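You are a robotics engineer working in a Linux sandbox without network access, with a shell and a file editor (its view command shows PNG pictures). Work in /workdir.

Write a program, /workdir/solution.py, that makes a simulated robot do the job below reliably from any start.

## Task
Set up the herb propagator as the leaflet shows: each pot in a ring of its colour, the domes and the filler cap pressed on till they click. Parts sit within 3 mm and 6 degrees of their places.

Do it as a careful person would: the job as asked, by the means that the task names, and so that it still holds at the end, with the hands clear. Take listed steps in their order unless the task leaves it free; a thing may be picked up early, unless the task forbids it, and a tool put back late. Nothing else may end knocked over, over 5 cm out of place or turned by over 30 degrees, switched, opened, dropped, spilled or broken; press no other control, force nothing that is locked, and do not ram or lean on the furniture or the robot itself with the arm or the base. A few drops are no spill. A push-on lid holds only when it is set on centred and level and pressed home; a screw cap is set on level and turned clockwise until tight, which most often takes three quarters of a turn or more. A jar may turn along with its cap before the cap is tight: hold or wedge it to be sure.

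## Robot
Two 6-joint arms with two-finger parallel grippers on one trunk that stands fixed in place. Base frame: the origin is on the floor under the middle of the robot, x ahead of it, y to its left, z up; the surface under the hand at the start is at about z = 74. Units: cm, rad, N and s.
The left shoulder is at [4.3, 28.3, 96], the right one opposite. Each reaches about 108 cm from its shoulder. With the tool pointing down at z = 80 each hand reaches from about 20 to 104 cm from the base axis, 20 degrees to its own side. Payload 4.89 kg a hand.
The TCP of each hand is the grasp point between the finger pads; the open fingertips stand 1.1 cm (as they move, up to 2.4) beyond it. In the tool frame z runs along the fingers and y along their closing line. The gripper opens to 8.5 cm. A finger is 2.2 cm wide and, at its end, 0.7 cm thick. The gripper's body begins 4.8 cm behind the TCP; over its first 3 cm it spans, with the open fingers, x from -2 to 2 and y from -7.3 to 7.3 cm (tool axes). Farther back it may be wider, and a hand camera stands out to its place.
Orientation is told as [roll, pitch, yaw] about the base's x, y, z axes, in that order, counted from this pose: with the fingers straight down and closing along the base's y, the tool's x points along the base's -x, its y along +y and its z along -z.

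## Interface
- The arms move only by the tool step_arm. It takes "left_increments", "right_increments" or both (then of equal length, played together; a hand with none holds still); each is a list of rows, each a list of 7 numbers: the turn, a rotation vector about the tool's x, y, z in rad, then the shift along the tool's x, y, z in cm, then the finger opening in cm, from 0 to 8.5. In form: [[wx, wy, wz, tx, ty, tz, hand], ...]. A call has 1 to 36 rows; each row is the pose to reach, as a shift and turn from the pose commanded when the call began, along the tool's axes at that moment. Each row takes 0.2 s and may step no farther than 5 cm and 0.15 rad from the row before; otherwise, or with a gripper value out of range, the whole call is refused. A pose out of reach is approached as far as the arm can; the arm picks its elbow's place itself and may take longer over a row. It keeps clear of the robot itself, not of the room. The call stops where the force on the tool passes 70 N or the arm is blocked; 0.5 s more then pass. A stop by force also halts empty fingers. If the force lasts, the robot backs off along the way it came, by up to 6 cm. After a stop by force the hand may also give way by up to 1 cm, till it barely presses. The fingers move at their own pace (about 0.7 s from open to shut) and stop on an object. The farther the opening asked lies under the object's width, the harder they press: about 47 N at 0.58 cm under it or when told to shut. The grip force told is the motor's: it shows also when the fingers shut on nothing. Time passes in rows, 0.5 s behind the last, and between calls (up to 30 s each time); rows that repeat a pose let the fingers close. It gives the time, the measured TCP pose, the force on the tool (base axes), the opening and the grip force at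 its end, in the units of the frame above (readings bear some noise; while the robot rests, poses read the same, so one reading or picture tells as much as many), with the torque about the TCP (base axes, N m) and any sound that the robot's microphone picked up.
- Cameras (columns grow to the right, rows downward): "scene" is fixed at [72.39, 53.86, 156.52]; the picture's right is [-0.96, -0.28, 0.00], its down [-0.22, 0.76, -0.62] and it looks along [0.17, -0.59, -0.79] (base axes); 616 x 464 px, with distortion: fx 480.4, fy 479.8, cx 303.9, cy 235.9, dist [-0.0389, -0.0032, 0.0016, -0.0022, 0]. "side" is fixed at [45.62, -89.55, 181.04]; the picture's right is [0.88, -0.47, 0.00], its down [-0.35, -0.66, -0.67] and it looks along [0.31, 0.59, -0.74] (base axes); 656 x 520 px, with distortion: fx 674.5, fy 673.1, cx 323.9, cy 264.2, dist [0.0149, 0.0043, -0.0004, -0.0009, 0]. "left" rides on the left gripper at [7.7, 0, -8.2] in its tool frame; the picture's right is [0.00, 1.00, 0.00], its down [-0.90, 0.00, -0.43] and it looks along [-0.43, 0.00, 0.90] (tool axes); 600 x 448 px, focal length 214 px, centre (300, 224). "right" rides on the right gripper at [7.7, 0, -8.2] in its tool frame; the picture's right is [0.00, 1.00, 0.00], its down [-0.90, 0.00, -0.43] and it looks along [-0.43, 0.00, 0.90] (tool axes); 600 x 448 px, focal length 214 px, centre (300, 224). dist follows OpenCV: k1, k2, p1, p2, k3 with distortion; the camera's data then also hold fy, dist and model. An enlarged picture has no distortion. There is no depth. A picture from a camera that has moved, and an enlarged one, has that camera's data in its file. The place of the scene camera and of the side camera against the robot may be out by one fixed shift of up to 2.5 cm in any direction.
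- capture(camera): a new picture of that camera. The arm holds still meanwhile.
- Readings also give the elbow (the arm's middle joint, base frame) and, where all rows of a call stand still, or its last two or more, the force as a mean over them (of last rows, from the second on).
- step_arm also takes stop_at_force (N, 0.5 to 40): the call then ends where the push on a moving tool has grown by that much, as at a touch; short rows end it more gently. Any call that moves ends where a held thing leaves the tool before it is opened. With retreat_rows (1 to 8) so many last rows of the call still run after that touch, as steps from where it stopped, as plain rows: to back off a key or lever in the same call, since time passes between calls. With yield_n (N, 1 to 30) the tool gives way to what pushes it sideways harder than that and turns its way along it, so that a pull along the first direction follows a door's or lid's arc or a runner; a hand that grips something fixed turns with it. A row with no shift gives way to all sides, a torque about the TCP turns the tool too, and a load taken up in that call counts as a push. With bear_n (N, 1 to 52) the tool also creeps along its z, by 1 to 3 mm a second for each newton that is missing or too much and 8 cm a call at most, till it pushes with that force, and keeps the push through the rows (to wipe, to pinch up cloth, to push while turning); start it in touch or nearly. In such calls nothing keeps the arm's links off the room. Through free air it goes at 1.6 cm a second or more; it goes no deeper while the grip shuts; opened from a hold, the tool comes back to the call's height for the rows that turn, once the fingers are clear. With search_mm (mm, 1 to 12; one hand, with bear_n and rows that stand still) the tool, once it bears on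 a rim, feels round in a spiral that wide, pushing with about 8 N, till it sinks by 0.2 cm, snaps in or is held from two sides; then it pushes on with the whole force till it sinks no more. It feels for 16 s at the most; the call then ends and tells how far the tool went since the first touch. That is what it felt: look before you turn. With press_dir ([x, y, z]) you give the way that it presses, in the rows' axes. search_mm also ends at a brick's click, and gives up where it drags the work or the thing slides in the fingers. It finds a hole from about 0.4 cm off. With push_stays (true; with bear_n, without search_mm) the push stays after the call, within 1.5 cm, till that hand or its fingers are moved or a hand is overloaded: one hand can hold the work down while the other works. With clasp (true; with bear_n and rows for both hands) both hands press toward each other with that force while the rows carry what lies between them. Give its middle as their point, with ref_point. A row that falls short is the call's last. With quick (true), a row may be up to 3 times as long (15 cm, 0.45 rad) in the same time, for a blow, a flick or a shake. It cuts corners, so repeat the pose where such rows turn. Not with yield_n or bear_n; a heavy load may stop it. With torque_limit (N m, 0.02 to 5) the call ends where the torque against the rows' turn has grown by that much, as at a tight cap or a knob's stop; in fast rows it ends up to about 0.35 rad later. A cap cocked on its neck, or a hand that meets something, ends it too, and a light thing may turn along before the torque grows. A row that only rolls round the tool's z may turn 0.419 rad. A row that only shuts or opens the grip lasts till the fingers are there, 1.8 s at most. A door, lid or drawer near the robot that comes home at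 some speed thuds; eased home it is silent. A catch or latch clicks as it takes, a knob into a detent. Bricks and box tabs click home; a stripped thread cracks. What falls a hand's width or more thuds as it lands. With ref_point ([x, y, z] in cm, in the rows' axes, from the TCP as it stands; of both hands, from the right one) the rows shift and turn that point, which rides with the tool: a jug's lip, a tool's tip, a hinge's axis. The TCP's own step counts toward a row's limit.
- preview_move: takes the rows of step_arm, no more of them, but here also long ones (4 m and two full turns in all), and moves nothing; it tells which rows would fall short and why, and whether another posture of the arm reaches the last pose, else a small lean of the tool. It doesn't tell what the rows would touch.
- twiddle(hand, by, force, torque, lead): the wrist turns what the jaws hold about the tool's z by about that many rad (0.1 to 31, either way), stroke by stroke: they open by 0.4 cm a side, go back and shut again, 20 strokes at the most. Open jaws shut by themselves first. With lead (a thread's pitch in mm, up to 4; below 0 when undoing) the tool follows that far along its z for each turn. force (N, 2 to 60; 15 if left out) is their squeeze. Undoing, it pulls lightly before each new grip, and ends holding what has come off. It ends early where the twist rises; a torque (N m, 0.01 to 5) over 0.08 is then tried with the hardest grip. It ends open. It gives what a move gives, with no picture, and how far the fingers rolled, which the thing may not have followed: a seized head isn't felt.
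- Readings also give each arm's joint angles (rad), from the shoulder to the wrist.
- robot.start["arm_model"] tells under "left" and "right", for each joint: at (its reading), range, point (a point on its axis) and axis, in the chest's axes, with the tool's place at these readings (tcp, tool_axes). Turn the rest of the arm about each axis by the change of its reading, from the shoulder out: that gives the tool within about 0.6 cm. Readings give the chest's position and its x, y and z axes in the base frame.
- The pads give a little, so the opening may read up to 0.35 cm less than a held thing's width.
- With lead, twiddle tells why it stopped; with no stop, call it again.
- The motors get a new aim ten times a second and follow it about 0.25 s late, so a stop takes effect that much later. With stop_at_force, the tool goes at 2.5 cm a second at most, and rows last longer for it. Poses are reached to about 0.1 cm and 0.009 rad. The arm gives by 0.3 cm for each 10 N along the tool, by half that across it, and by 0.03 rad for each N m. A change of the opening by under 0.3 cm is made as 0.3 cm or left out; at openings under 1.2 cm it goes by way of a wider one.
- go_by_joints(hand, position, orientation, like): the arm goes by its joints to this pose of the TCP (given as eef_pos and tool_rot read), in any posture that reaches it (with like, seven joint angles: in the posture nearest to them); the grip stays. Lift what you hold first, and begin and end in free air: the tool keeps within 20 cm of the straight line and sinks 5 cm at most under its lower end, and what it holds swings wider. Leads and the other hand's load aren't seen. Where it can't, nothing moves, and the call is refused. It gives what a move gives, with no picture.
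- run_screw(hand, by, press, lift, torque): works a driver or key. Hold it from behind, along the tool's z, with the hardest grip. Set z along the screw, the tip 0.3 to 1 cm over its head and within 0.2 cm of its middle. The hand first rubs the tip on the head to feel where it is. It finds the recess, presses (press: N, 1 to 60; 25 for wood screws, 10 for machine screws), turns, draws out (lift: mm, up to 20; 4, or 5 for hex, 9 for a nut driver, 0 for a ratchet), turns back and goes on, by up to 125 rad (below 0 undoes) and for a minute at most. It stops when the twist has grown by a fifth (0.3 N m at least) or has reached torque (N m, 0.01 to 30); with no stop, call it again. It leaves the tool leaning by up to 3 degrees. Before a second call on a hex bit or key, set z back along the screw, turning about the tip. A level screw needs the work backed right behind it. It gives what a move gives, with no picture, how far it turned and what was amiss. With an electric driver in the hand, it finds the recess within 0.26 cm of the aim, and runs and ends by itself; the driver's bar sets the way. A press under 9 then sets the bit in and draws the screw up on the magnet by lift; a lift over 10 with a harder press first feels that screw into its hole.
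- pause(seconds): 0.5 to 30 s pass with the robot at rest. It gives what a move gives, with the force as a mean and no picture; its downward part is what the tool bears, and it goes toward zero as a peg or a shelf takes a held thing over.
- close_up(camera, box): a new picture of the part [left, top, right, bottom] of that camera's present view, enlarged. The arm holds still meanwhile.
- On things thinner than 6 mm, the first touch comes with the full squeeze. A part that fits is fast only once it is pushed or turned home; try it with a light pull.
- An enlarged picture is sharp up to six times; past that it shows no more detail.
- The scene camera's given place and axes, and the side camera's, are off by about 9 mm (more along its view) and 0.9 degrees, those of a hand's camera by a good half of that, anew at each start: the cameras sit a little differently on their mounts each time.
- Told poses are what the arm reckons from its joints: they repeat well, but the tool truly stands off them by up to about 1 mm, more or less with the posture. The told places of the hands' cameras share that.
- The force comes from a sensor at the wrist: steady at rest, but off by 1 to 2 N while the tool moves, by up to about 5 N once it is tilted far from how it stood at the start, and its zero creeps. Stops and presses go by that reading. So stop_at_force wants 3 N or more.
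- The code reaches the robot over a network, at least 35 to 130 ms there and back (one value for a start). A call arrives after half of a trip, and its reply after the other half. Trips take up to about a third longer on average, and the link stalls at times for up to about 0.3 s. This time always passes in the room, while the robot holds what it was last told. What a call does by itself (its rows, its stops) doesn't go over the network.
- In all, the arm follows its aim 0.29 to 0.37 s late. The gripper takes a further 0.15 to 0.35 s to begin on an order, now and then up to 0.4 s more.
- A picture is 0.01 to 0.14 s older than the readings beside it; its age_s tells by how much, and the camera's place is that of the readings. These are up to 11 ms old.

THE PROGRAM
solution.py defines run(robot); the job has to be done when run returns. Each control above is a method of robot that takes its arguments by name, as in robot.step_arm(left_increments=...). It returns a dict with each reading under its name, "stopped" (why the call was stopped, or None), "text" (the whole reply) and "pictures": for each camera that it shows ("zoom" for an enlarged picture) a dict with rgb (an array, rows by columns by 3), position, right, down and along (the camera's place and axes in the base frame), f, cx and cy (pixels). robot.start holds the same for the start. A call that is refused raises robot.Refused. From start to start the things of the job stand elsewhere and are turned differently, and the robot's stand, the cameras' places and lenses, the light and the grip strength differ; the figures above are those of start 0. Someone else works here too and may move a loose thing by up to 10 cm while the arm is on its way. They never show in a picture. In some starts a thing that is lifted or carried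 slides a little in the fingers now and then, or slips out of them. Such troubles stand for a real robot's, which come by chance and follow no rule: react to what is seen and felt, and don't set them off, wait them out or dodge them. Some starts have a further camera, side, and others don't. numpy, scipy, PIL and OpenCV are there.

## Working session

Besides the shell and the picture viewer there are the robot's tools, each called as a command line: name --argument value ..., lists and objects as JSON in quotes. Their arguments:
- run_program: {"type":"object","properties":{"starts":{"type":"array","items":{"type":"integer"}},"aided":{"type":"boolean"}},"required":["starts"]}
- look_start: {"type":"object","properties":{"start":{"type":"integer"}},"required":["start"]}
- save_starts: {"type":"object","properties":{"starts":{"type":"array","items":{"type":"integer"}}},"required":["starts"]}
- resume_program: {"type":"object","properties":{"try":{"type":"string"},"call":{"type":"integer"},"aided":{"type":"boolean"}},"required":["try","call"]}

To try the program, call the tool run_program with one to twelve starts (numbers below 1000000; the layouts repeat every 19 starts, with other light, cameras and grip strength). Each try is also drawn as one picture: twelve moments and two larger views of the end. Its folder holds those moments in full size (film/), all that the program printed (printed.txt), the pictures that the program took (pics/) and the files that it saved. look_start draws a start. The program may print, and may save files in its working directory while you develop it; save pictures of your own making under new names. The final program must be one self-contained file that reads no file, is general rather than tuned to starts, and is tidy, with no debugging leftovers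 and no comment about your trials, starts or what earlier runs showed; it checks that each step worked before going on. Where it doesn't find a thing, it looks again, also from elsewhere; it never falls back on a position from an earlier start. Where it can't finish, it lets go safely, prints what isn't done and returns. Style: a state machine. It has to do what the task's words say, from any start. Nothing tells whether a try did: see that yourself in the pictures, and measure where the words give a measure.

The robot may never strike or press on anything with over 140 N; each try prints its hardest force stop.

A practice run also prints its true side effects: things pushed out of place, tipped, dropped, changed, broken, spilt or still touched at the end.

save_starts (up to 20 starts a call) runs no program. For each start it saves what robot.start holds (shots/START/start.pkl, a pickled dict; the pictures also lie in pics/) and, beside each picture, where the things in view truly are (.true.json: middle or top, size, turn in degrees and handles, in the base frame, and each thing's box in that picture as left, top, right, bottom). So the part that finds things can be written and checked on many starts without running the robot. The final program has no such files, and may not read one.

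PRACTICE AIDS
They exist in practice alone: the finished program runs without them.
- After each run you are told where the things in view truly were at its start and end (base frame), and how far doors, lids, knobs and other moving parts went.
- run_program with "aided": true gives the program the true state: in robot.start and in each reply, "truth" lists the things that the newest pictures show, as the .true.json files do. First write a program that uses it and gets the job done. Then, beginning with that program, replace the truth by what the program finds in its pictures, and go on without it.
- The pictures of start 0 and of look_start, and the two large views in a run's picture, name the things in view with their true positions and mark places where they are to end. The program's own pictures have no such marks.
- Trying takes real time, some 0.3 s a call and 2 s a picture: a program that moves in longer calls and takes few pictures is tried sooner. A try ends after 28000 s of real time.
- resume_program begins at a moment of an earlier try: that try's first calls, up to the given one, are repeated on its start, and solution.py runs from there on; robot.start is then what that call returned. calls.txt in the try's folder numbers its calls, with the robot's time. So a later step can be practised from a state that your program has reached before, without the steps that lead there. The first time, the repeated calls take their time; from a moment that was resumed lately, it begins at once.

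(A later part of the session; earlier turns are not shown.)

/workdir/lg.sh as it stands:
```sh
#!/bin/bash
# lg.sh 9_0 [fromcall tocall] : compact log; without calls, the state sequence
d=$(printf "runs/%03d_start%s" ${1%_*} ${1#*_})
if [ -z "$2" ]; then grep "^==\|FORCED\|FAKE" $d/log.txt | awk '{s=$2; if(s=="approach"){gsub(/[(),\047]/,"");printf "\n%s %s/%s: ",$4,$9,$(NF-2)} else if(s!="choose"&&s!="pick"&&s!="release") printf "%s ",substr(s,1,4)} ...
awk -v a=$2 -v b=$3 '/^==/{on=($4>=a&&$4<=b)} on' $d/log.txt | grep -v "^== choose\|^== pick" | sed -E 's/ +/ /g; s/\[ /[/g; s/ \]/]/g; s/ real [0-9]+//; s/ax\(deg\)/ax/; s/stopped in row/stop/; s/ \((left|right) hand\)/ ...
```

```bash
cd /workdir; cat lq.sh; cat src/dev.py; ./lq.sh 28_50 560 760 | cut -c1-200 | head -120
```

```text
#!/bin/bash
# like lg.sh, but without the moves of looking states and with only the best of repeated fits
./lg.sh $1 $2 $3 ${4:-170} | awk '/^==/{e=($2~/examine|hunt|search|inspect/); n=0} e&&/^ #/&&!/stop/{next} /^== examine/{x=1;print;next} /^==/{x=0} x&&/^ fit/&&!/ deck /{if(n++>0)next} /^ loose/{next} {print}'


# ================================================================ dev only
import pickle as _pk, time as _t, traceback as _tb, json as _js
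np.set_printoptions(precision=2, suppress=True, linewidth=200)
def tool_angles(axes): return Rotation.from_matrix(axes @ TOOL_DOWN).as_euler("xyz")
_LOG = open("log.txt", "w")
def _log(*a):
    print(*a, file=_LOG); _LOG.flush()
_D = dict(call=0, pic=0, fits=[], truth=None, t0=_t.time(), time=0.0, quiet=False)

class _Robot:
    def __init__(s, r): s.r, s.start, s.Refused = r, r.start, r.Refused
    def __getattr__(s, name):
        f = getattr(s.r, name)
        def g(**kw):
            o = f(**kw); _D["call"] += 1; _D["time"] = o.get("time", _D["time"])
            if "truth" in o and o["truth"]: _D["truth"] = o["truth"]
            for k, p in (o.get("pictures") or {}).items(): p["id"] = "p%d" % _D["pic"]; _D["pic"] += 1
            if name == "step_arm":
                h = "left" if "left_increments" in kw else "right"
                extra = [l.replace("hand out of reach, approached as far as the arm can", "OOR").replace("the force on the tool changed by as much as was asked", "touch")[:70] for l in o["text"].split("\n") if not l.startswith(("left_", "right_", "chest", "time", "left joints", "right joints"))]
                _log("   #%d %.0fs %s %drows" % (_D["call"], o["time"], h[0], len(kw[h + "_increments"])), np.array(o[h + "_eef_pos"]), np.array(o[h + "_tool_rot"]), "F", o[h + "_ft_force"], "gap", o[h + "_finger_gap"], o[h + "_grip_force"], extra or "")
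            return o
        return g

_pinit = Picture.__init__
def _pi(s, shot, camera, gap):
    _pinit(s, shot, camera, gap); s.id, s.gap = shot.get("id"), gap
Picture.__init__ = _pi

def _sol(x): return (x.pose.at, x.pose.axes, x.half, x.is_round)
_fit = fit
def fit(model, guess, pictures, slack, reach=0.6, screens=(), frame=None, camera=None, **kw):
    c = pictures[0].camera; m0 = c.mount
    r = _fit(model, guess, pictures, slack, reach, screens, frame, camera, **kw)
    tr = ""
    if _D["truth"]:
        key = model.name.split()[0] if "pot" in model.name else model.name
        mid = r.pose.point([0, 0, {"deck": 1.05, "trough": -1.7, "dome": 2.4, "filler cap": 1.2, "gauge tube": 3.8, "float": 4.95}.get(model.name, 2.7)])
        ts = [t for t in _D["truth"] if key in t["name"]]
        if ts:
            t = min(ts, key=lambda t: np.linalg.norm(mid - t["centre"])); tr = "ERR %s tilt %s" % (mid - t["centre"], t["tilt"]) + (" yaw %s" % t["yaw"] if model in (DECK, TROUGH) else "")
    if _D.get("state") == "examine" and reach == 1.5: return r
    if r.score > 0.45 or not _D["quiet"]:
        _log("      fit%d %s %s s%.2f" % (len(_D["fits"]), model.name, pictures[-1].id, r.score), r.pose.at, "d", r.pose.at - guess.at, "ax(deg)", np.degrees(r.pose.axis[:2]).round(1), "yaw %.2f" % np.degrees(r.pose.yaw) if model in (DECK, TROUGH) else "%s/%s" % (r.matched.astype(int), r.seen.astype(int)), tr, ("mount %s" % (c.mount.at - CAMERA_MOUNT.at)) if camera else "")
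        _D["fits"].append(dict(model=model.name, guess=(guess.at, guess.axes), pics=[(p.id, p.gap) for p in pictures], slack=slack, reach=reach, screens=[_sol(x) for x in screens], frame=frame, cal=camera is not None, mount=(m0.at, m0.axes), gain=c.gain, pose=(r.pose.at, r.pose.axes), score=r.score, truth=_D["truth"], kw=kw, state=_D.get("state"), quiet=_D["quiet"]))
    return r

_np = Job.note_parts
def _note(s, *a, **k):
    _D["quiet"] = True; r = _np(s, *a, **k); _D["quiet"] = False
    if r: _log("      loose:", "; ".join("%s %s" % (p.model.name, p.pose.at.round(1)) for p in s.loose))
    return r
Job.note_parts = _note

_DROP = float("DROPS"); _rng = None; _dropped = set()
_carry = Job.carry
def carry(s):
    global _rng
    if _rng is None: _rng = np.random.default_rng(int(1000 * abs(s.base.at[0] + s.base.at[1])) % 100000)
    if s.seat not in _dropped and _rng.random() < _DROP * (0.3 if s.seat.model is DECK else 2 if "pot" in s.seat.model.name else 1):
        a = s.arm; m = s.seat.model; goal = s.seat_tool(); p = a.pose
        at = p.at + (goal.at - p.at) * [1, 1, 0] * _rng.uniform(0, 1) ** 2 * 0.8
        tilt = turn(np.r_[_rng.normal(size=2), 0] * 0.35 * (m is not DECK))
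        if (tilt @ p.axes)[2, 2] > -0.6: tilt = np.eye(3)
        s.travel(Pose(at + (7.5 + 2 * (m in (TUBE, FLOAT, CAP))) * UP, tilt @ p.axes)); a.grip(m.width + 1.5); _log("      FORCED DROP", m.name); _D["drops"] = _D.get("drops", 0) + 1
        _dropped.add(s.seat); return s.lost
    _dropped.add(s.seat)
    return _carry(s)
Job.carry = carry

_MOVE = float("MOVES"); _moved = set(); _mr = None
_pick = Job.pick
def pick(s):
    global _mr
    if _mr is None: _mr = np.random.default_rng(int(1000 * abs(s.base.at[0] - s.base.at[1])) % 100000)
    key = sum(x.done for x in s.seats)
    if _MOVE and key not in _moved and _mr.random() < _MOVE * (2 if key == 0 else 1):
        c = [p for p in s.loose if any(x.model is p.model for x in s.present_step)]
        c.sort(key=lambda p: min(flat_distance(p.middle, a.base) for a in s.arms))
        for _ in range(40 if c else 0):
            p = c[0]; d = turn(_mr.uniform(0, 6.3) * UP)[:, 0] * _mr.uniform(2, 10); q = p.pose.shifted(d)
            if min(x.distance(q.point(p.model.surface(1.))).min() for x in s.obstacles(p)) > 1 and q.at[0] > 64:
                p.pose = q; _log("      FAKE MOVE", p.model.name, d); _D["moves"] = _D.get("moves", 0) + 1; break
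    _moved.add(key)
    if _DROP and not _D.get("room"):
        for p in s.loose:
            S = p.pose.point(p.model.surface(1.0))
            if p.pose.lean > 0.5 and any(x.distance(S).min() < 3.4 for o in s.loose if o is not p and o.model not in (TUBE, FLOAT) for x in o.solids):
                _D["room"] = 1; s.part = p; _log("      FORCED ROOM"); return s.make_room
    return _pick(s)
Job.pick = pick

def _run(s):
    state = s.find_deck; seq = []
    while state:
        _log("== %s call %d t %.0f real %.0f" % (state.__name__, _D["call"], _D["time"], _t.time() - _D["t0"]), s.seat and (s.seat.model.name, s.seat.where, s.seat.tries))
        if state.__name__ == "approach": _log("      grip", s.grip.arm.side, "cost %.2f" % s.grip.cost, "pick", tool_angles((s.part.pose @ s.grip.tool).axes), "put", tool_angles((s.base @ s.seat.target @ s.grip.spin @ s.grip.tool).axes), s.part.pose.at, "lean %.0f" % np.degrees(s.part.pose.lean), "HANDOVER" * bool(s.grip.next_grip))
        if state.__name__ == "examine": _log("      clues", [(m.name, p.round(1).tolist()) for m, p in s.clues])
        seq.append(state.__name__); _D["state"] = state.__name__
        state = state()
    print(" ".join("%s:%d" % (n, seq.count(n)) for n in dict.fromkeys(seq) if n not in ("find_deck", "find_trough", "calibrate_other", "finish", "choose", "pick", "release", "check_deck")), "drops", _D.get("drops", 0), "moves", _D.get("moves", 0), "sim %.0f real %.0f calls %d" % (_D["time"], _t.time() - _D["t0"], _D["call"]))
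Job.run = _run

_main = run
def run(robot):
    try: _main(_Robot(robot))
    except Exception: _log(_tb.format_exc()); print(_tb.format_exc()[-700:])
    _pk.dump(_D["fits"], open("fits.pkl", "wb"))
== hand_over call 562 t 996 ('dome', 'on the pot in the front purple ring', 1)
 #563 998s r 5rows [69.18 -20.14 87.05] [0 0.94 -1.4] F [-1.8, -0.2, -0.4] gap 4.74 9.9 
 #564 1004s r 25rows [71.97 -2.08 92.71] [-0.2 -0.77 1.84] F [-1.1, -0.7, -0.1] gap 4.74 10.5 
 fit321 dome p244 s0.92 [72.25 -1.86 90.72] d [-0.03 0.25 -0.06] ax [-11.1 41.1] [0 0 71]/[0 0 71] ERR [-13.02 -5.24 9.63] tilt 1 
 #566 1008s l 21rows [72.24 5.38 97.54] [-0.79 -0.06 -0.07] F [0.3, -0.6, 0.6] gap 6.11 0.0 
 #567 1013s l 17rows [72.04 0.22 92.87] [-0.8 -0.07 -0.07] F [0.6, 0.2, 0.6] gap 6.11 0.1 
 #568 1015s l 1rows [72.03 0.23 92.88] [-0.79 -0.07 -0.07] F [0.8, 0.0, 0.7] gap 4.77 13.2 
 #569 1016s r 1rows [71.97 -2.09 92.71] [-0.2 -0.77 1.85] F [-0.6, -0.3, 0.0] gap 6.21 0.1 
 #570 1018s r 4rows [71.96 -7.04 97.72] [-0.2 -0.77 1.85] F [-1.1, 0.4, -0.4] gap 6.21 0.0 
 #571 1021s r 12rows [53.84 -47.93 105.04] [0. 0 1.28] F [-0.9, 1.0, -0.3] gap 6.21 0.0 
== carry call 571 t 1021 ('dome', 'on the pot in the front purple ring', 1)
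 #572 1028s l 30rows [83.2 2.33 86.24] [-0.01 0.21 3.12] F [-0.9, 0.2, 2.5] gap 4.74 7.9 ['stops so far: 1, the hardest at 70 N', 'stop 30: the force on the tool passed i
== put_down call 572 t 1028 ('dome', 'on the pot in the front purple ring', 1)
 #573 1029s l 3rows [83.2 2.35 89.47] [-0.01 0.21 3.12] F [-0.9, 0.5, 0.0] gap 4.67 11.7 ['stops so far: 1, the hardest at 70 N']
 #574 1032s l 7rows [72.74 7.38 80.97] [0. 0.2 3.13] F [-0.7, 0.8, 0.8] gap 4.67 12.0 ['stops so far: 1, the hardest at 70 N']
 #575 1034s l 11rows [72.68 7.29 76.72] [0. 0.2 3.12] F [-0.6, 0.1, 2.8] gap 4.67 11.2 ['stops so far: 1, the hardest at 70 N']
 #576 1036s l 1rows [72.66 7.3 76.6] [0. 0.2 3.12] F [-0.4, 0.7, 0.5] gap 6.14 0.2 ['stops so far: 1, the hardest at 70 N']
 #577 1038s l 5rows [72.66 7.32 84.3] [0. 0.2 3.12] F [-0.6, 0.7, 0.5] gap 6.14 0.0 ['stops so far: 1, the hardest at 70 N']
== inspect call 577 t 1038 ('dome', 'on the pot in the front purple ring', 1)
 #578 1039s l 3rows [72.72 7.33 88.65] [0. 0.2 3.12] F [0.1, -0.3, 0.0] gap 6.14 0.1 ['stops so far: 1, the hardest at 70 N']
 #579 1041s l 5rows [86.38 7.11 92.52] [0. 0 -2.94] F [-0.5, 0.0, 0.8] gap 8.51 0.0 ['stops so far: 1, the hardest at 70 N']
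 #581 1043s l 7rows [76.73 4.99 90.98] [0. 0.75 -2.93] F [-0.5, 1.9, -0.7] gap 8.51 0.1 ['stops so far: 1, the hardest at 70 N']
 fit322 deck p245 s0.87 [87.28 7.22 77.78] d [0.17 0.05 0] ax [0. 0.1] yaw -90.72 ERR [-0.02 0.02 0.03] tilt 0 yaw -91.0 
 fit323 filler cap p246 s0.88 [83.52 -4.58 77.] d [-0.02 -0.08 -0.01] ax [0. 0.1] [79 0 0 0]/[84 0 0 0] ERR [-0.07 -0.08 0.] tilt 0 
 fit324 purple pot p246 s0.31 [83.65 2.35 74.99] d [-0.03 -0.07 0.12] ax [0. 0.2] [0 11 0 26 9]/[0 54 0 43 53] ERR [-0.05 -0.04 0.19] tilt 0 
 fit325 dome p246 s0.87 [91.01 17.53 79.52] d [0.09 -0.05 -0.12] ax [0 0.1] [95 3 0]/[96 52 0] ERR [0.01 0.03 -0.08] tilt 0 
 fit326 dome p246 s0.87 [83.83 17.64 79.53] d [-0.02 0. -0.17] ax [0. 0.] [96 1 0]/[96 56 0] ERR [0.03 -0.06 -0.07] tilt 0 
 fit327 dome p246 s0.90 [90.97 9.95 79.52] d [0. -0.02 -0.18] ax [0 0.] [96 0 0]/[96 29 0] ERR [-0.03 -0.05 -0.08] tilt 0 
 fit328 dome p246 s0.90 [90.84 2.36 79.55] d [-0.06 -0.06 -0.14] ax [0. 0.1] [96 11 0]/[96 41 0] ERR [0.04 -0.03 -0.05] tilt 0 
== examine call 582 t 1043 ('dome', 'on the pot in the front purple ring', 1)
 clues [('dome', [73.1, 7.3, 76.2]), ('purple pot', [83.4, 2.4, 79.6]), ('dome', [83.4, 2.4, 79.6]), ('purple pot', [83.7, 2.4, 78.2])]
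 #583 1046s l 11rows [67.4 4.87 91.02] [0.4 0.2 -1.8] F [0.0, 1.0, 0.9] gap 8.51 0.0 ['stops so far: 1, the hardest at 70 N']
 #585 1050s l 13rows [71.79 7.15 91.04] [0 0. -3.01] F [-0.6, -0.5, 0.2] gap 8.51 0.0 ['stops so far: 1, the hardest at 70 N']
 #587 1052s l 7rows [63.49 5.99 91.01] [0 0.75 -3.02] F [0.1, 1.4, 0.3] gap 8.51 0.1 ['stops so far: 1, the hardest at 70 N']
 fit329 deck p250 s0.82 [87.29 7.17 77.75] d [0.02 -0.05 -0.03] ax [0.1 0.1] yaw -90.68 ERR [-0.01 -0.03 0.] tilt 0 yaw -91.0 
 fit330 dome p249 s0.93 [72.94 7.17 73.96] d [-0.01 -0.03 0.] ax [-1.4 0.9] [144 0 0]/[144 35 0] ERR [-13.12 2.1 -6.34] tilt 1 
== examine call 589 t 1052 ('dome', 'on the pot in the front purple ring', 1)
 clues [('purple pot', [83.4, 2.4, 79.6]), ('purple pot', [83.7, 2.4, 78.2])]
 #590 1059s l 12rows [77.71 0.09 91.01] [0.4 0.2 -1.8] F [-1.1, 1.3, -0.1] gap 8.51 0.0 ['stops so far: 1, the hardest at 70 N']
 #592 1063s l 13rows [82.16 2.25 92.43] [0. 0. -3.] F [-0.2, 0.0, 0.8] gap 8.51 0.0 ['stops so far: 1, the hardest at 70 N']
 #594 1065s l 7rows [73.89 1.09 91.1] [0.01 0.75 -3.] F [-0.5, 1.5, 1.2] gap 8.51 0.0 ['stops so far: 1, the hardest at 70 N']
 fit339 deck p254 s0.83 [87.27 7.18 77.75] d [-0.03 0.01 -0.03] ax [0.1 0.1] yaw -90.70 ERR [-0.03 -0.02 0] tilt 0 yaw -91.0 
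 fit340 purple pot p253 s0.63 [83.75 2.42 74.86] d [-0.05 0.05 0.] ax [-1. -0.5] [0 23 0 51 60]/[0 89 0 61 83] ERR [0. -0.01 0.06] tilt 0 
== approach call 596 t 1065 ('dome', 'on the pot in the front purple ring', 1)
 grip left cost 1.73 pick [0. 0.2 -2.97] put [0. 0.2 -2.98] [72.83 7.24 73.96] lean 0 
 #597 1076s l 8rows [72.42 7.16 84.27] [0. 0.2 -2.97] F [-0.7, 0.6, 0.4] gap 6.11 0.1 ['stops so far: 1, the hardest at 70 N']
 fit349 dome p256 s0.89 [72.8 7.26 73.91] d [-0.02 0.01 -0.05] ax [0 0.] [48 0 0]/[48 0 0] ERR [-13.2 2.16 -6.39] tilt 1 
== grasp call 599 t 1076 ('dome', 'on the pot in the front purple ring', 1)
 #600 1082s l 20rows [72.39 7.18 76.88] [-0.01 0.2 -2.97] F [-0.6, 1.1, 1.7] gap 6.11 0.0 ['stops so far: 1, the hardest at 70 N']
 fit350 dome p257 s0.71 [72.86 7.25 73.98] d [0.05 0 0.07] ax [0 0.] [40 0 0]/[48 13 0] ERR [-13.14 2.15 -6.32] tilt 1 
 #602 1084s l 1rows [72.39 7.18 76.9] [-0.01 0.2 -2.97] F [-0.9, 1.1, 1.5] gap 4.77 14.9 ['stops so far: 1, the hardest at 70 N']
== carry call 602 t 1084 ('dome', 'on the pot in the front purple ring', 2)
 #603 1086s l 6rows [72.35 7.23 89.32] [-0.01 0.2 -2.97] F [-0.3, 0.1, 0.2] gap 4.77 15.4 ['stops so far: 1, the hardest at 70 N']
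 #604 1088s l 6rows [83.18 2.3 85.13] [0. 0.2 -2.98] F [-0.3, 0.5, 1.0] gap 4.86 19.0 ['stops so far: 1, the hardest at 70 N']
== align call 604 t 1088 ('dome', 'on the pot in the front purple ring', 2)
 fit351 deck p258 s0.81 [87.27 7.21 77.75] d [0. 0.02 -0.03] ax [0.1 0.1] yaw -90.71 ERR [-0.03 0.01 0.] tilt 0 yaw -91.0 
 fit352 dome p259 s0.21 [83.8 2.32 82.97] d [0.17 -0.03 0.79] ax [-1.5 0] [10 13 0]/[48 15 0] ERR [-3.36 -4.18 4.27] tilt 30 
 fit353 dome p259 s0.00 [83.04 2.25 82.23] d [0. 0. 0.] ax [22. 3.9] [0 0 0]/[48 0 0] ERR [-3.14 -4.08 3.34] tilt 30 
 fit354 dome p259 s0.00 [83.04 2.25 81.53] d [0. 0. 0.] ax [22. 3.9] [0 0 0]/[48 0 0] ERR [-3.14 -4.08 2.64] tilt 30 
 fit355 dome p259 s0.00 [83.33 2.3 82.17] d [0. 0. 0.] ax [11.2 2.2] [0 0 0]/[48 0 0] ERR [-3.3 -4.11 3.42] tilt 30 
 fit356 dome p259 s0.00 [83.33 2.3 81.47] d [0. 0. 0.] ax [11.2 2.2] [0 0 0]/[48 0 0] ERR [-3.3 -4.11 2.72] tilt 30 
 fit357 dome p259 s0.21 [83.8 2.33 82.98] d [0.17 -0.02 0.8] ax [-1.5 0] [10 13 0]/[48 16 0] ERR [-3.36 -4.17 4.28] tilt 30 
 fit358 dome p259 s0.03 [83.49 2.32 81.56] d [-0.14 -0.03 0.08] ax [-0.1 0.3] [0 12 0]/[48 13 0] ERR [-3.61 -4.17 2.86] tilt 30 
 fit359 dome p259 s0.21 [83.79 2.34 82.23] d [-0.13 -0.06 -0.01] ax [-11.4 -1.7] [10 15 0]/[48 24 0] ERR [-3.79 -4.23 3.49] tilt 30 
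 fit360 dome p259 s0.18 [83.78 2.33 82.17] d [-0.14 -0.07 0.62] ax [-12.1 -1.7] [8 16 0]/[48 25 0] ERR [-3.83 -4.24 3.42] tilt 30 
 fit361 dome p259 s0.64 [84.12 2.41 82.5] d [-0.07 -0.03 0.12] ax [-24.5 -4.1] [33 30 0]/[48 31 0] ERR [-4.01 -4.26 3.56] tilt 30 
 fit362 dome p259 s0.61 [84.12 2.41 82.45] d [-0.07 -0.03 0.78] ax [-25.1 -4.2] [31 30 0]/[48 31 0] ERR [-4.03 -4.26 3.5] tilt 30 
== put_down call 606 t 1088 ('dome', 'on the pot in the front purple ring', 2)
 #607 1089s l 3rows [83.22 2.3 90.11] [0. 0.2 -2.98] F [-0.7, 0.2, 0.1] gap 4.93 21.9 ['stops so far: 1, the hardest at 70 N']
 #608 1092s l 8rows [73.12 7.31 80.72] [0. -0.25 -2.97] F [-0.5, 0.0, 1.8] gap 4.93 20.7 ['stops so far: 1, the hardest at 70 N']
 #609 1094s l 11rows [73.17 7.39 76.86] [0. -0.25 -2.97] F [-0.3, 0.3, 1.7] gap 4.93 21.3 ['stops so far: 1, the hardest at 70 N', 'stop 11: touch
 #610 1096s l 1rows [73.06 7.31 76.83] [0. -0.25 -2.97] F [-0.3, 0.0, 1.4] gap 6.24 0.1 ['stops so far: 1, the hardest at 70 N']
 #611 1098s l 4rows [73.07 7.35 84.38] [0. -0.25 -2.97] F [0.1, -0.2, 0.1] gap 6.24 0.0 ['stops so far: 1, the hardest at 70 N']
== inspect call 611 t 1098 ('dome', 'on the pot in the front purple ring', 2)
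 #612 1099s l 3rows [73.06 7.39 88.62] [0. -0.25 -2.97] F [-0.3, 0.1, 0.1] gap 6.24 0.1 ['stops so far: 1, the hardest at 70 N']
 #613 1101s l 5rows [86.64 7.12 92.48] [0.01 0. -2.93] F [-0.4, 0.0, 0.8] gap 8.51 0.2 ['stops so far: 1, the hardest at 70 N']
 #615 1103s l 7rows [76.91 5.03 91.03] [0 0.74 -2.94] F [-0.3, 1.4, 0.6] gap 8.51 0.0 ['stops so far: 1, the hardest at 70 N']
 fit363 deck p260 s0.88 [87.26 7.2 77.76] d [-0.01 -0.01 -0.02] ax [0. 0.1] yaw -90.72 ERR [-0.04 0. 0.01] tilt 0 yaw -91.0 
 fit364 filler cap p261 s0.87 [83.53 -4.58 77.05] d [0. -0.06 0.06] ax [0. 0.] [69 0 0 0]/[73 0 0 0] ERR [-0.07 -0.07 0.05] tilt 0 
 fit365 purple pot p261 s0.55 [83.71 2.44 74.99] d [0.05 0.04 0.12] ax [-0.1 0.] [0 19 0 40 22]/[0 54 0 42 54] ERR [0.01 -0.06 0.19] tilt 0 
 fit366 dome p261 s0.83 [90.99 17.49 79.55] d [0.09 -0.07 -0.08] ax [0 0.1] [91 4 0]/[96 52 0] ERR [-0.01 0 -0.05] tilt 0 
 fit367 dome p261 s0.87 [83.84 17.6 79.57] d [0 -0.02 -0.11] ax [0 0.] [96 1 0]/[96 56 0] ERR [0.04 -0.1 -0.03] tilt 0 
 fit368 dome p261 s0.91 [90.96 9.94 79.57] d [0.01 -0.01 -0.11] ax [0 0.] [96 2 0]/[96 28 0] ERR [-0.04 -0.06 -0.03] tilt 0 
 fit369 dome p261 s0.90 [90.82 2.36 79.59] d [-0.05 -0.05 -0.08] ax [0. 0.1] [96 11 0]/[96 42 0] ERR [0.02 -0.03 -0.01] tilt 0 
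== examine call 616 t 1103 ('dome', 'on the pot in the front purple ring', 2)
 clues [('dome', [72.9, 7.3, 76.5]), ('dome', [83.6, 2.5, 79.6])]
 #617 1106s l 11rows [67.13 4.98 90.98] [0.41 0.2 -1.81] F [0.1, 1.1, 0.4] gap 8.51 0.1 ['stops so far: 1, the hardest at 70 N']
 #619 1110s l 13rows [71.7 7.19 91.03] [0. 0. -3.] F [-0.7, -0.2, 0.2] gap 8.51 0.0 ['stops so far: 1, the hardest at 70 N']
 #621 1112s l 7rows [63.26 6. 91.04] [0 0.74 -3.01] F [0.0, 1.9, 0.2] gap 8.51 0.0 ['stops so far: 1, the hardest at 70 N']
 fit370 deck p265 s0.88 [87.3 7.19 77.77] d [0.04 -0.01 -0.01] ax [0.1 0.1] yaw -90.68 ERR [0. -0.01 0.02] tilt 0 yaw -91.0 
 fit371 dome p264 s0.93 [72.75 7.22 73.99] d [-0.01 -0.04 0] ax [-0.7 0.1] [144 0 0]/[144 36 0] ERR [-14.38 0.72 -4.71] tilt 30 
== approach call 623 t 1112 ('dome', 'on the pot in the front purple ring', 2)
 grip left cost 1.67 pick [0 0.2 -2.97] put [0. 0.2 -2.98] [72.69 7.21 73.99] lean 0 
 #624 1122s l 6rows [72.38 7.14 84.32] [0. 0.2 -2.97] F [-0.4, 0.8, 0.0] gap 6.11 0.0 ['stops so far: 1, the hardest at 70 N']
 fit380 dome p267 s0.89 [72.65 7.22 73.9] d [-0.04 0. -0.09] ax [0 0] [48 0 0]/[48 0 0] ERR [-14.45 0.72 -4.8] tilt 30 
== grasp call 626 t 1122 ('dome', 'on the pot in the front purple ring', 2)
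 #627 1128s l 20rows [72.16 7.15 76.87] [0. 0.2 -2.97] F [-0.6, 0.4, 0.5] gap 6.11 0.1 ['stops so far: 1, the hardest at 70 N']
 fit381 dome p268 s0.68 [72.7 7.24 73.96] d [0.05 0.02 0.06] ax [0 0] [38 0 0]/[48 11 0] ERR [-14.4 0.74 -4.74] tilt 30 
 #629 1130s l 1rows [72.15 7.15 76.89] [0. 0.2 -2.97] F [-0.3, 0.2, 3.0] gap 4.77 12.3 ['stops so far: 1, the hardest at 70 N']
== carry call 629 t 1130 ('dome', 'on the pot in the front purple ring', 3)
 #630 1132s l 7rows [72.14 7.14 89.39] [0. 0.2 -2.97] F [-0.2, 1.0, -0.4] gap 4.77 12.3 ['stops so far: 1, the hardest at 70 N']
 #631 1135s l 6rows [83.21 2.28 85.11] [0. 0.2 -2.98] F [-0.6, 0.7, 1.2] gap 4.93 20.5 ['stops so far: 1, the hardest at 70 N']
== align call 631 t 1135 ('dome', 'on the pot in the front purple ring', 3)
 fit382 deck p269 s0.81 [87.3 7.2 77.75] d [0 0. -0.04] ax [0.1 0.1] yaw -90.72 ERR [0. 0 0] tilt 0 yaw -91.0 
 fit383 dome p270 s0.89 [83.76 2.34 82.23] d [0.02 0 0.06] ax [0.5 0.1] [48 10 0]/[48 10 0] ERR [-3.32 -4.16 3.53] tilt 30 
== insert call 633 t 1135 ('dome', 'on the pot in the front purple ring', 3)
 #634 1137s l 7rows [83.15 2.37 83.12] [0.01 0.21 -2.98] F [-0.3, 0.3, 1.0] gap 4.93 19.9 ['stops so far: 1, the hardest at 70 N']
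 #635 1138s l 1rows [83.15 2.37 83.12] [0.01 0.21 -2.98] F [-0.4, 0.5, 1.3] gap 6.11 0.1 ['stops so far: 1, the hardest at 70 N']
 #636 1140s l 4rows [83.1 2.33 89.36] [0.01 0.21 -2.98] F [-0.3, 0.8, 0.5] gap 6.11 0.1 ['stops so far: 1, the hardest at 70 N']
== check call 636 t 1140 ('dome', 'on the pot in the front purple ring', 3)
 fit384 deck p271 s0.89 [87.28 7.21 77.76] d [-0.02 0.01 -0.02] ax [0.1 0.1] yaw -90.73 ERR [-0.02 -0.09 0.01] tilt 0 yaw -91.0 
 fit385 dome p272 s0.89 [83.62 2.42 79.69] d [-0.06 0.02 0.12] ax [0. 0.1] [48 0 0]/[48 0 0] ERR [-3.17 -4.48 1.89] tilt 0 
== press call 638 t 1140 ('dome', 'on the pot in the front purple ring', 3)
 #639 1142s l 2rows [83.97 2.53 89.07] [0 0.2 -2.97] F [-0.9, 0.6, 1.1] gap 0.0 34.7 ['stops so far: 1, the hardest at 70 N']
 #640 1143s l 1rows [83.97 2.52 89.07] [0 0.2 -2.97] F [-1.3, 0.8, 1.2] gap 0.0 34.2 ['stops so far: 1, the hardest at 70 N']
 #641 1146s l 10rows [84.07 2.39 87.04] [0. 0.21 -2.97] F [-2.9, 0.9, 21.9] gap 0.0 33.3 ['stops so far: 1, the hardest at 70 N']
 #642 1147s l 3rows [84.04 2.33 87.] [0.01 0.21 -2.97] F [-2.7, 1.2, 31.0] gap 0.0 32.8 ['stops so far: 1, the hardest at 70 N']
 #643 1148s l 3rows [84.04 2.42 86.9] [0.01 0.21 -2.97] F [-4.2, 3.8, 41.3] gap 0.0 32.7 ['heard: snap', 'stops so far: 1, the hardest at 70 N']
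 #644 1150s l 7rows [84.05 2.41 89.01] [0 0.2 -2.97] F [-0.4, 0.4, 0.2] gap 0.0 34.5 ['stops so far: 1, the hardest at 70 N']
== check_others call 644 t 1150 ('dome', 'on the pot in the front purple ring', 4)
```

```bash
cd /workdir; ./lg.sh 28_50 644 900 150 | grep -v "^ fit.* s0\.[0-4]" | awk '/^==/{p=($2~/nudge/)} /^== (nudge|pick|make_room|give_up)/{print; next} p{print}' | sed "s/\['stops so far: 1, the hardest at 70 N'\]//; s/'stops so far: 1, the hardest at 70 N', //" | head -90
```

```text
== make_room call 645 t 1150 None
== nudge call 645 t 1150 None
 #646 1168s l 36rows [83.29 34.34 87.74] [0. 0.5 1.23] F [0.1, 0.0, 1.2] gap 0.0 34.0 
 #647 1169s l 2rows [83.5 34.31 86.62] [0 0.5 1.22] F [-0.4, 0.4, 1.7] gap 0.0 34.8 
 #648 1170s l 1rows [83.5 34.32 86.61] [0 0.5 1.22] F [-0.2, 0.0, 1.5] gap 0.0 34.4 
 #649 1175s l 22rows [83.53 34.31 77.49] [0. 0.5 1.23] F [0.7, -0.3, 1.4] gap 0.0 34.4 
 #650 1179s l 17rows [81.99 28.63 77.57] [0. 0.5 1.23] F [1.0, 3.4, 1.0] gap 0.0 32.8 
 #651 1180s l 3rows [82.23 29.65 77.44] [0. 0.5 1.23] F [0.4, -0.9, 0.8] gap 0.0 34.3 
== make_room call 672 t 1215 None
== nudge call 672 t 1215 None
 #673 1240s l 36rows [76.73 26.52 88.27] [-0.45 0.55 1.12] F [-0.3, 0.1, 0.7] gap 0.0 22.4 
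 #674 1242s l 8rows [77.93 26.39 86.49] [0 0.79 1.74] F [0.7, 0.7, 1.0] gap 0.0 22.5 
 #675 1243s l 1rows [77.93 26.39 86.5] [-0.01 0.79 1.74] F [0.4, 0.4, 1.2] gap 0.0 22.9 
 #676 1248s l 22rows [77.89 26.39 77.23] [0. 0.81 1.75] F [0.5, -0.3, 0.8] gap 0.0 22.0 
 #677 1252s l 17rows [83.85 26.43 77.29] [0. 0.81 1.75] F [-1.5, 0.8, 1.1] gap 0.0 21.8 
 #678 1254s l 3rows [82.65 26.44 77.25] [0. 0.81 1.75] F [1.2, 0.2, 1.2] gap 0.0 23.0 
== make_room call 699 t 1289 None
== nudge call 699 t 1289 None
 #700 1310s l 36rows [80.81 25.68 88.58] [-0.38 0.3 1.61] F [-0.6, 0.8, 0.6] gap 0.0 35.2 
 #701 1313s l 9rows [83.26 26.3 86.69] [0.01 0.5 2.36] F [-0.5, 1.0, 1.3] gap 0.0 34.5 
 #702 1314s l 1rows [83.25 26.3 86.66] [0.01 0.5 2.36] F [-0.6, 0.7, 1.0] gap 0.0 35.0 
 #703 1318s l 22rows [83.31 26.33 81.03] [0.01 0.5 2.36] F [0.1, 0.5, 2.2] gap 0.0 34.7 ['stop 16: touch
 #704 1322s l 17rows [89.25 26.41 81.38] [0. 0.5 2.35] F [-2.4, 2.7, 3.5] gap 0.0 34.9 
 #705 1323s l 3rows [88.12 26.35 81.36] [0 0.5 2.35] F [0.6, 1.1, 0.2] gap 0.0 34.8 
== make_room call 720 t 1344 None
== nudge call 720 t 1344 None
 #721 1363s l 36rows [94.07 26.19 88.47] [-0.36 0.61 0.99] F [-0.2, 0.1, 0.7] gap 0.0 34.8 
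 #722 1365s l 7rows [95.06 26.8 86.47] [0. 0.8 1.49] F [0.6, 0.4, 1.4] gap 0.0 34.9 
 #723 1366s l 1rows [95.06 26.8 86.49] [0. 0.8 1.49] F [0.4, 0.2, 1.5] gap 0.0 34.6 
 #724 1371s l 22rows [95.12 26.7 77.26] [0. 0.8 1.49] F [0.3, -0.2, 1.0] gap 0.0 34.3 
 #725 1375s l 17rows [89.17 26.74 77.28] [0. 0.8 1.49] F [1.3, 0.3, 0.9] gap 0.0 34.4 
 #726 1377s l 3rows [90.32 26.72 77.29] [0. 0.8 1.49] F [0.4, -0.3, 1.2] gap 0.0 35.0 
== make_room call 741 t 1398 None
== nudge call 741 t 1398 None
 #742 1420s l 36rows [82.27 25.68 88.64] [-0.45 0.27 1.96] F [-0.4, 1.2, 0.7] gap 0.0 34.5 
 #743 1422s l 10rows [83.06 26.27 86.65] [0. 0.49 2.88] F [-0.6, 1.8, 1.3] gap 0.0 34.6 
 #744 1423s l 1rows [83.06 26.27 86.65] [0. 0.49 2.88] F [-0.6, 1.9, 1.5] gap 0.0 34.2 
 #745 1428s l 22rows [83.11 26.28 80.27] [-0.01 0.5 2.88] F [-0.4, 0.9, 0.0] gap 0.0 34.8 ['stop 18: touch
 #746 1432s l 17rows [89.05 26.32 80.64] [-0.01 0.5 2.88] F [-1.8, 1.4, 1.3] gap 0.0 34.4 
 #747 1433s l 3rows [87.87 26.4 80.71] [-0.01 0.5 2.88] F [1.2, 1.6, 2.1] gap 0.0 34.5 
== make_room call 762 t 1454 None
== nudge call 762 t 1454 None
 #763 1473s l 36rows [92.88 28.04 88.34] [-0.18 0.42 1.42] F [0.3, 0.7, 0.8] gap 0.0 28.8 
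 #764 1475s l 6rows [93.58 28.6 86.7] [0. 0.51 1.74] F [-0.4, 1.0, 0.3] gap 0.0 28.8 
 #765 1476s l 1rows [93.58 28.6 86.71] [0 0.51 1.74] F [-0.4, 1.0, 0.5] gap 0.0 28.8 
 #766 1481s l 22rows [93.58 28.53 77.5] [0. 0.5 1.75] F [0.0, 0.5, 1.7] gap 0.0 29.3 
 #767 1485s l 17rows [88.45 25.52 77.51] [0. 0.5 1.75] F [2.1, 2.4, -0.1] gap 0.0 28.6 
 #768 1487s l 3rows [89.44 26.1 77.48] [0. 0.5 1.75] F [-0.6, 0.5, 0.7] gap 0.0 29.6 
== make_room call 783 t 1508 None
== nudge call 783 t 1508 None
 #784 1524s l 9rows [83.17 24.77 86.58] [-0.01 0.2 -2.97] F [-0.4, 0.6, 0.5] gap 0.0 30.3 
 #785 1524s l 1rows [83.17 24.77 86.61] [-0.01 0.2 -2.97] F [-0.1, 0.8, 0.7] gap 0.0 30.0 
 #786 1528s l 22rows [83.19 24.81 80.19] [0. 0.2 -2.96] F [-1.2, 1.0, 2.4] gap 0.0 30.7 ['stop 18: touch
 #787 1533s l 17rows [89.14 24.77 80.53] [0. 0.2 -2.96] F [-2.3, 1.0, 1.3] gap 0.0 30.3 
 #788 1534s l 3rows [87.97 24.78 80.52] [0. 0.2 -2.96] F [0.5, 0.2, 0.2] gap 0.0 30.3 
== make_room call 809 t 1561 None
== nudge call 809 t 1561 None
 #810 1575s l 11rows [89.14 23.6 86.57] [0. 0.2 -2.27] F [-0.9, 1.2, 1.5] gap 0.0 34.6 
 #811 1576s l 1rows [89.15 23.6 86.59] [0. 0.2 -2.27] F [-0.7, 1.0, 1.2] gap 0.0 34.3 
 #812 1580s l 22rows [89.07 23.68 80.14] [0. 0.2 -2.27] F [-0.5, 1.1, 1.2] gap 0.0 34.3 ['stop 18: touch
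 #813 1584s l 17rows [93.27 27.92 80.55] [0. 0.2 -2.27] F [-1.1, -0.2, 1.6] gap 0.0 34.2 
 #814 1585s l 3rows [92.46 27.13 80.52] [0. 0.2 -2.27] F [0.0, 1.5, 0.4] gap 0.0 34.4 
== make_room call 828 t 1599 None
== nudge call 828 t 1599 None
 #829 1615s l 36rows [95.76 31.49 88.36] [-0.19 0.42 1.5] F [-0.6, 0.3, 0.9] gap 0.0 34.6 
 #830 1617s l 6rows [96.49 32.06 86.73] [0. 0.5 1.83] F [-0.4, 0.7, 1.3] gap 0.0 35.1 
 #831 1618s l 1rows [96.49 32.05 86.73] [0. 0.5 1.83] F [-0.6, 0.8, 1.2] gap 0.0 34.8 
 #832 1623s l 22rows [96.52 32.02 77.56] [0. 0.5 1.83] F [0.2, -0.2, 1.1] gap 0.0 34.8 
 #833 1627s l 17rows [93.58 26.85 77.6] [0. 0.5 1.83] F [1.1, 2.4, 2.3] gap 0.0 34.7 
 #834 1629s l 3rows [94.1 27.8 77.47] [0. 0.5 1.83] F [-0.8, 0.3, 0.8] gap 0.0 34.4 
== make_room call 849 t 1650 None
== nudge call 849 t 1650 None
 #850 1664s l 18rows [91.8 23.22 86.59] [-0.01 0.2 -1.31] F [0.0, 0.7, 1.5] gap 0.0 32.8 
 #851 1665s l 1rows [91.79 23.2 86.58] [-0.01 0.2 -1.31] F [-0.2, 0.8, 1.8] gap 0.0 32.8 
 #852 1670s l 22rows [91.89 23.14 80.19] [0.01 0.2 -1.3] F [-0.3, 0.9, 2.0] gap 0.0 32.6 ['stop 18: touch
 #853 1674s l 17rows [90.32 28.96 80.5] [0. 0.2 -1.3] F [-0.5, -0.6, 1.3] gap 0.0 32.4 
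 #854 1675s l 3rows [90.57 27.83 80.44] [0. 0.2 -1.3] F [-0.4, 1.6, 2.5] gap 0.0 32.5 
== make_room call 868 t 1690 None
== nudge call 868 t 1690 None
 #869 1707s l 15rows [92.16 28.94 86.68] [0. 0.5 -1.65] F [-0.1, 1.4, 2.2] gap 0.0 34.6 
 #870 1708s l 1rows [92.16 28.94 86.68] [0. 0.5 -1.65] F [0.2, 1.2, 2.3] gap 0.0 34.2 
 #871 1713s l 22rows [92.2 28.77 77.52] [0. 0.5 -1.65] F [-0.2, 1.7, 2.1] gap 0.0 33.7 
 #872 1715s l 17rows [91.47 29.26 77.63] [0. 0.5 -1.65] F [-0.3, 1.1, 1.9] gap 0.0 34.6 ['stop 7: touch
 #873 1716s l 3rows [92.44 28.66 77.59] [0. 0.5 -1.65] F [-1.0, 1.2, 1.9] gap 0.0 35.3 
== make_room call 887 t 1731 None
== nudge call 887 t 1731 None
 #888 1749s l 8rows [85.55 30.88 86.61] [0. 0.5 -2.35] F [-0.6, 1.9, 1.0] gap 0.0 34.4 
 #889 1750s l 1rows [85.55 30.87 86.61] [0. 0.5 -2.35] F [-0.7, 1.5, 1.1] gap 0.0 35.0 
 #890 1752s l 22rows [85.6 30.88 83.04] [0. 0.5 -2.36] F [-0.1, 2.2, 2.2] gap 0.0 34.7 ['stop 11: touch
 #891 1755s l 17rows [87.49 30.89 83.45] [0. 0.49 -2.36] F [-0.9, 1.5, 2.7] gap 0.0 34.5 ['stop 9: touch
```

```bash
cd /workdir; cat tr.py; python tr.py 028_start50 tray 2>&1 | tail -12; python tr.py 028_start50 trough 2>&1 | tail -12
```

```text
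# tr.py run [substring]: changes in the truth over a run
exec(open('/workdir/off.py').read())
r=sys.argv[1]; key=sys.argv[2] if len(sys.argv)>2 else ''; last={}; lastT=None
for k,f in enumerate(fits(r)):
    T=f['truth']
    if T is None or T==lastT: continue
    lastT=T
    for t in T:
        if key not in t['name']: continue
        c=np.r_[t['centre'],t['tilt']/15]; L=last.setdefault(t['name'],[])
        if L and min(np.abs(c-p).max() for p in L)<.26: continue
        if k>15: print(k,f['pics'][-1][0],f['state'],f['model'],'|',t['name'],t['centre'],'tilt',t['tilt'])
        L.append(c)
Traceback (most recent call last):
  File "/workdir/tr.py", line 4, in <module>
    for k,f in enumerate(fits(r)):
                         ~~~~^^^
  File "<string>", line 14, in fits
  File "<string>", line 8, in rundir
IndexError: list index out of range
Traceback (most recent call last):
  File "/workdir/tr.py", line 4, in <module>
    for k,f in enumerate(fits(r)):
                         ~~~~^^^
  File "<string>", line 14, in fits
  File "<string>", line 8, in rundir
IndexError: list index out of range
```

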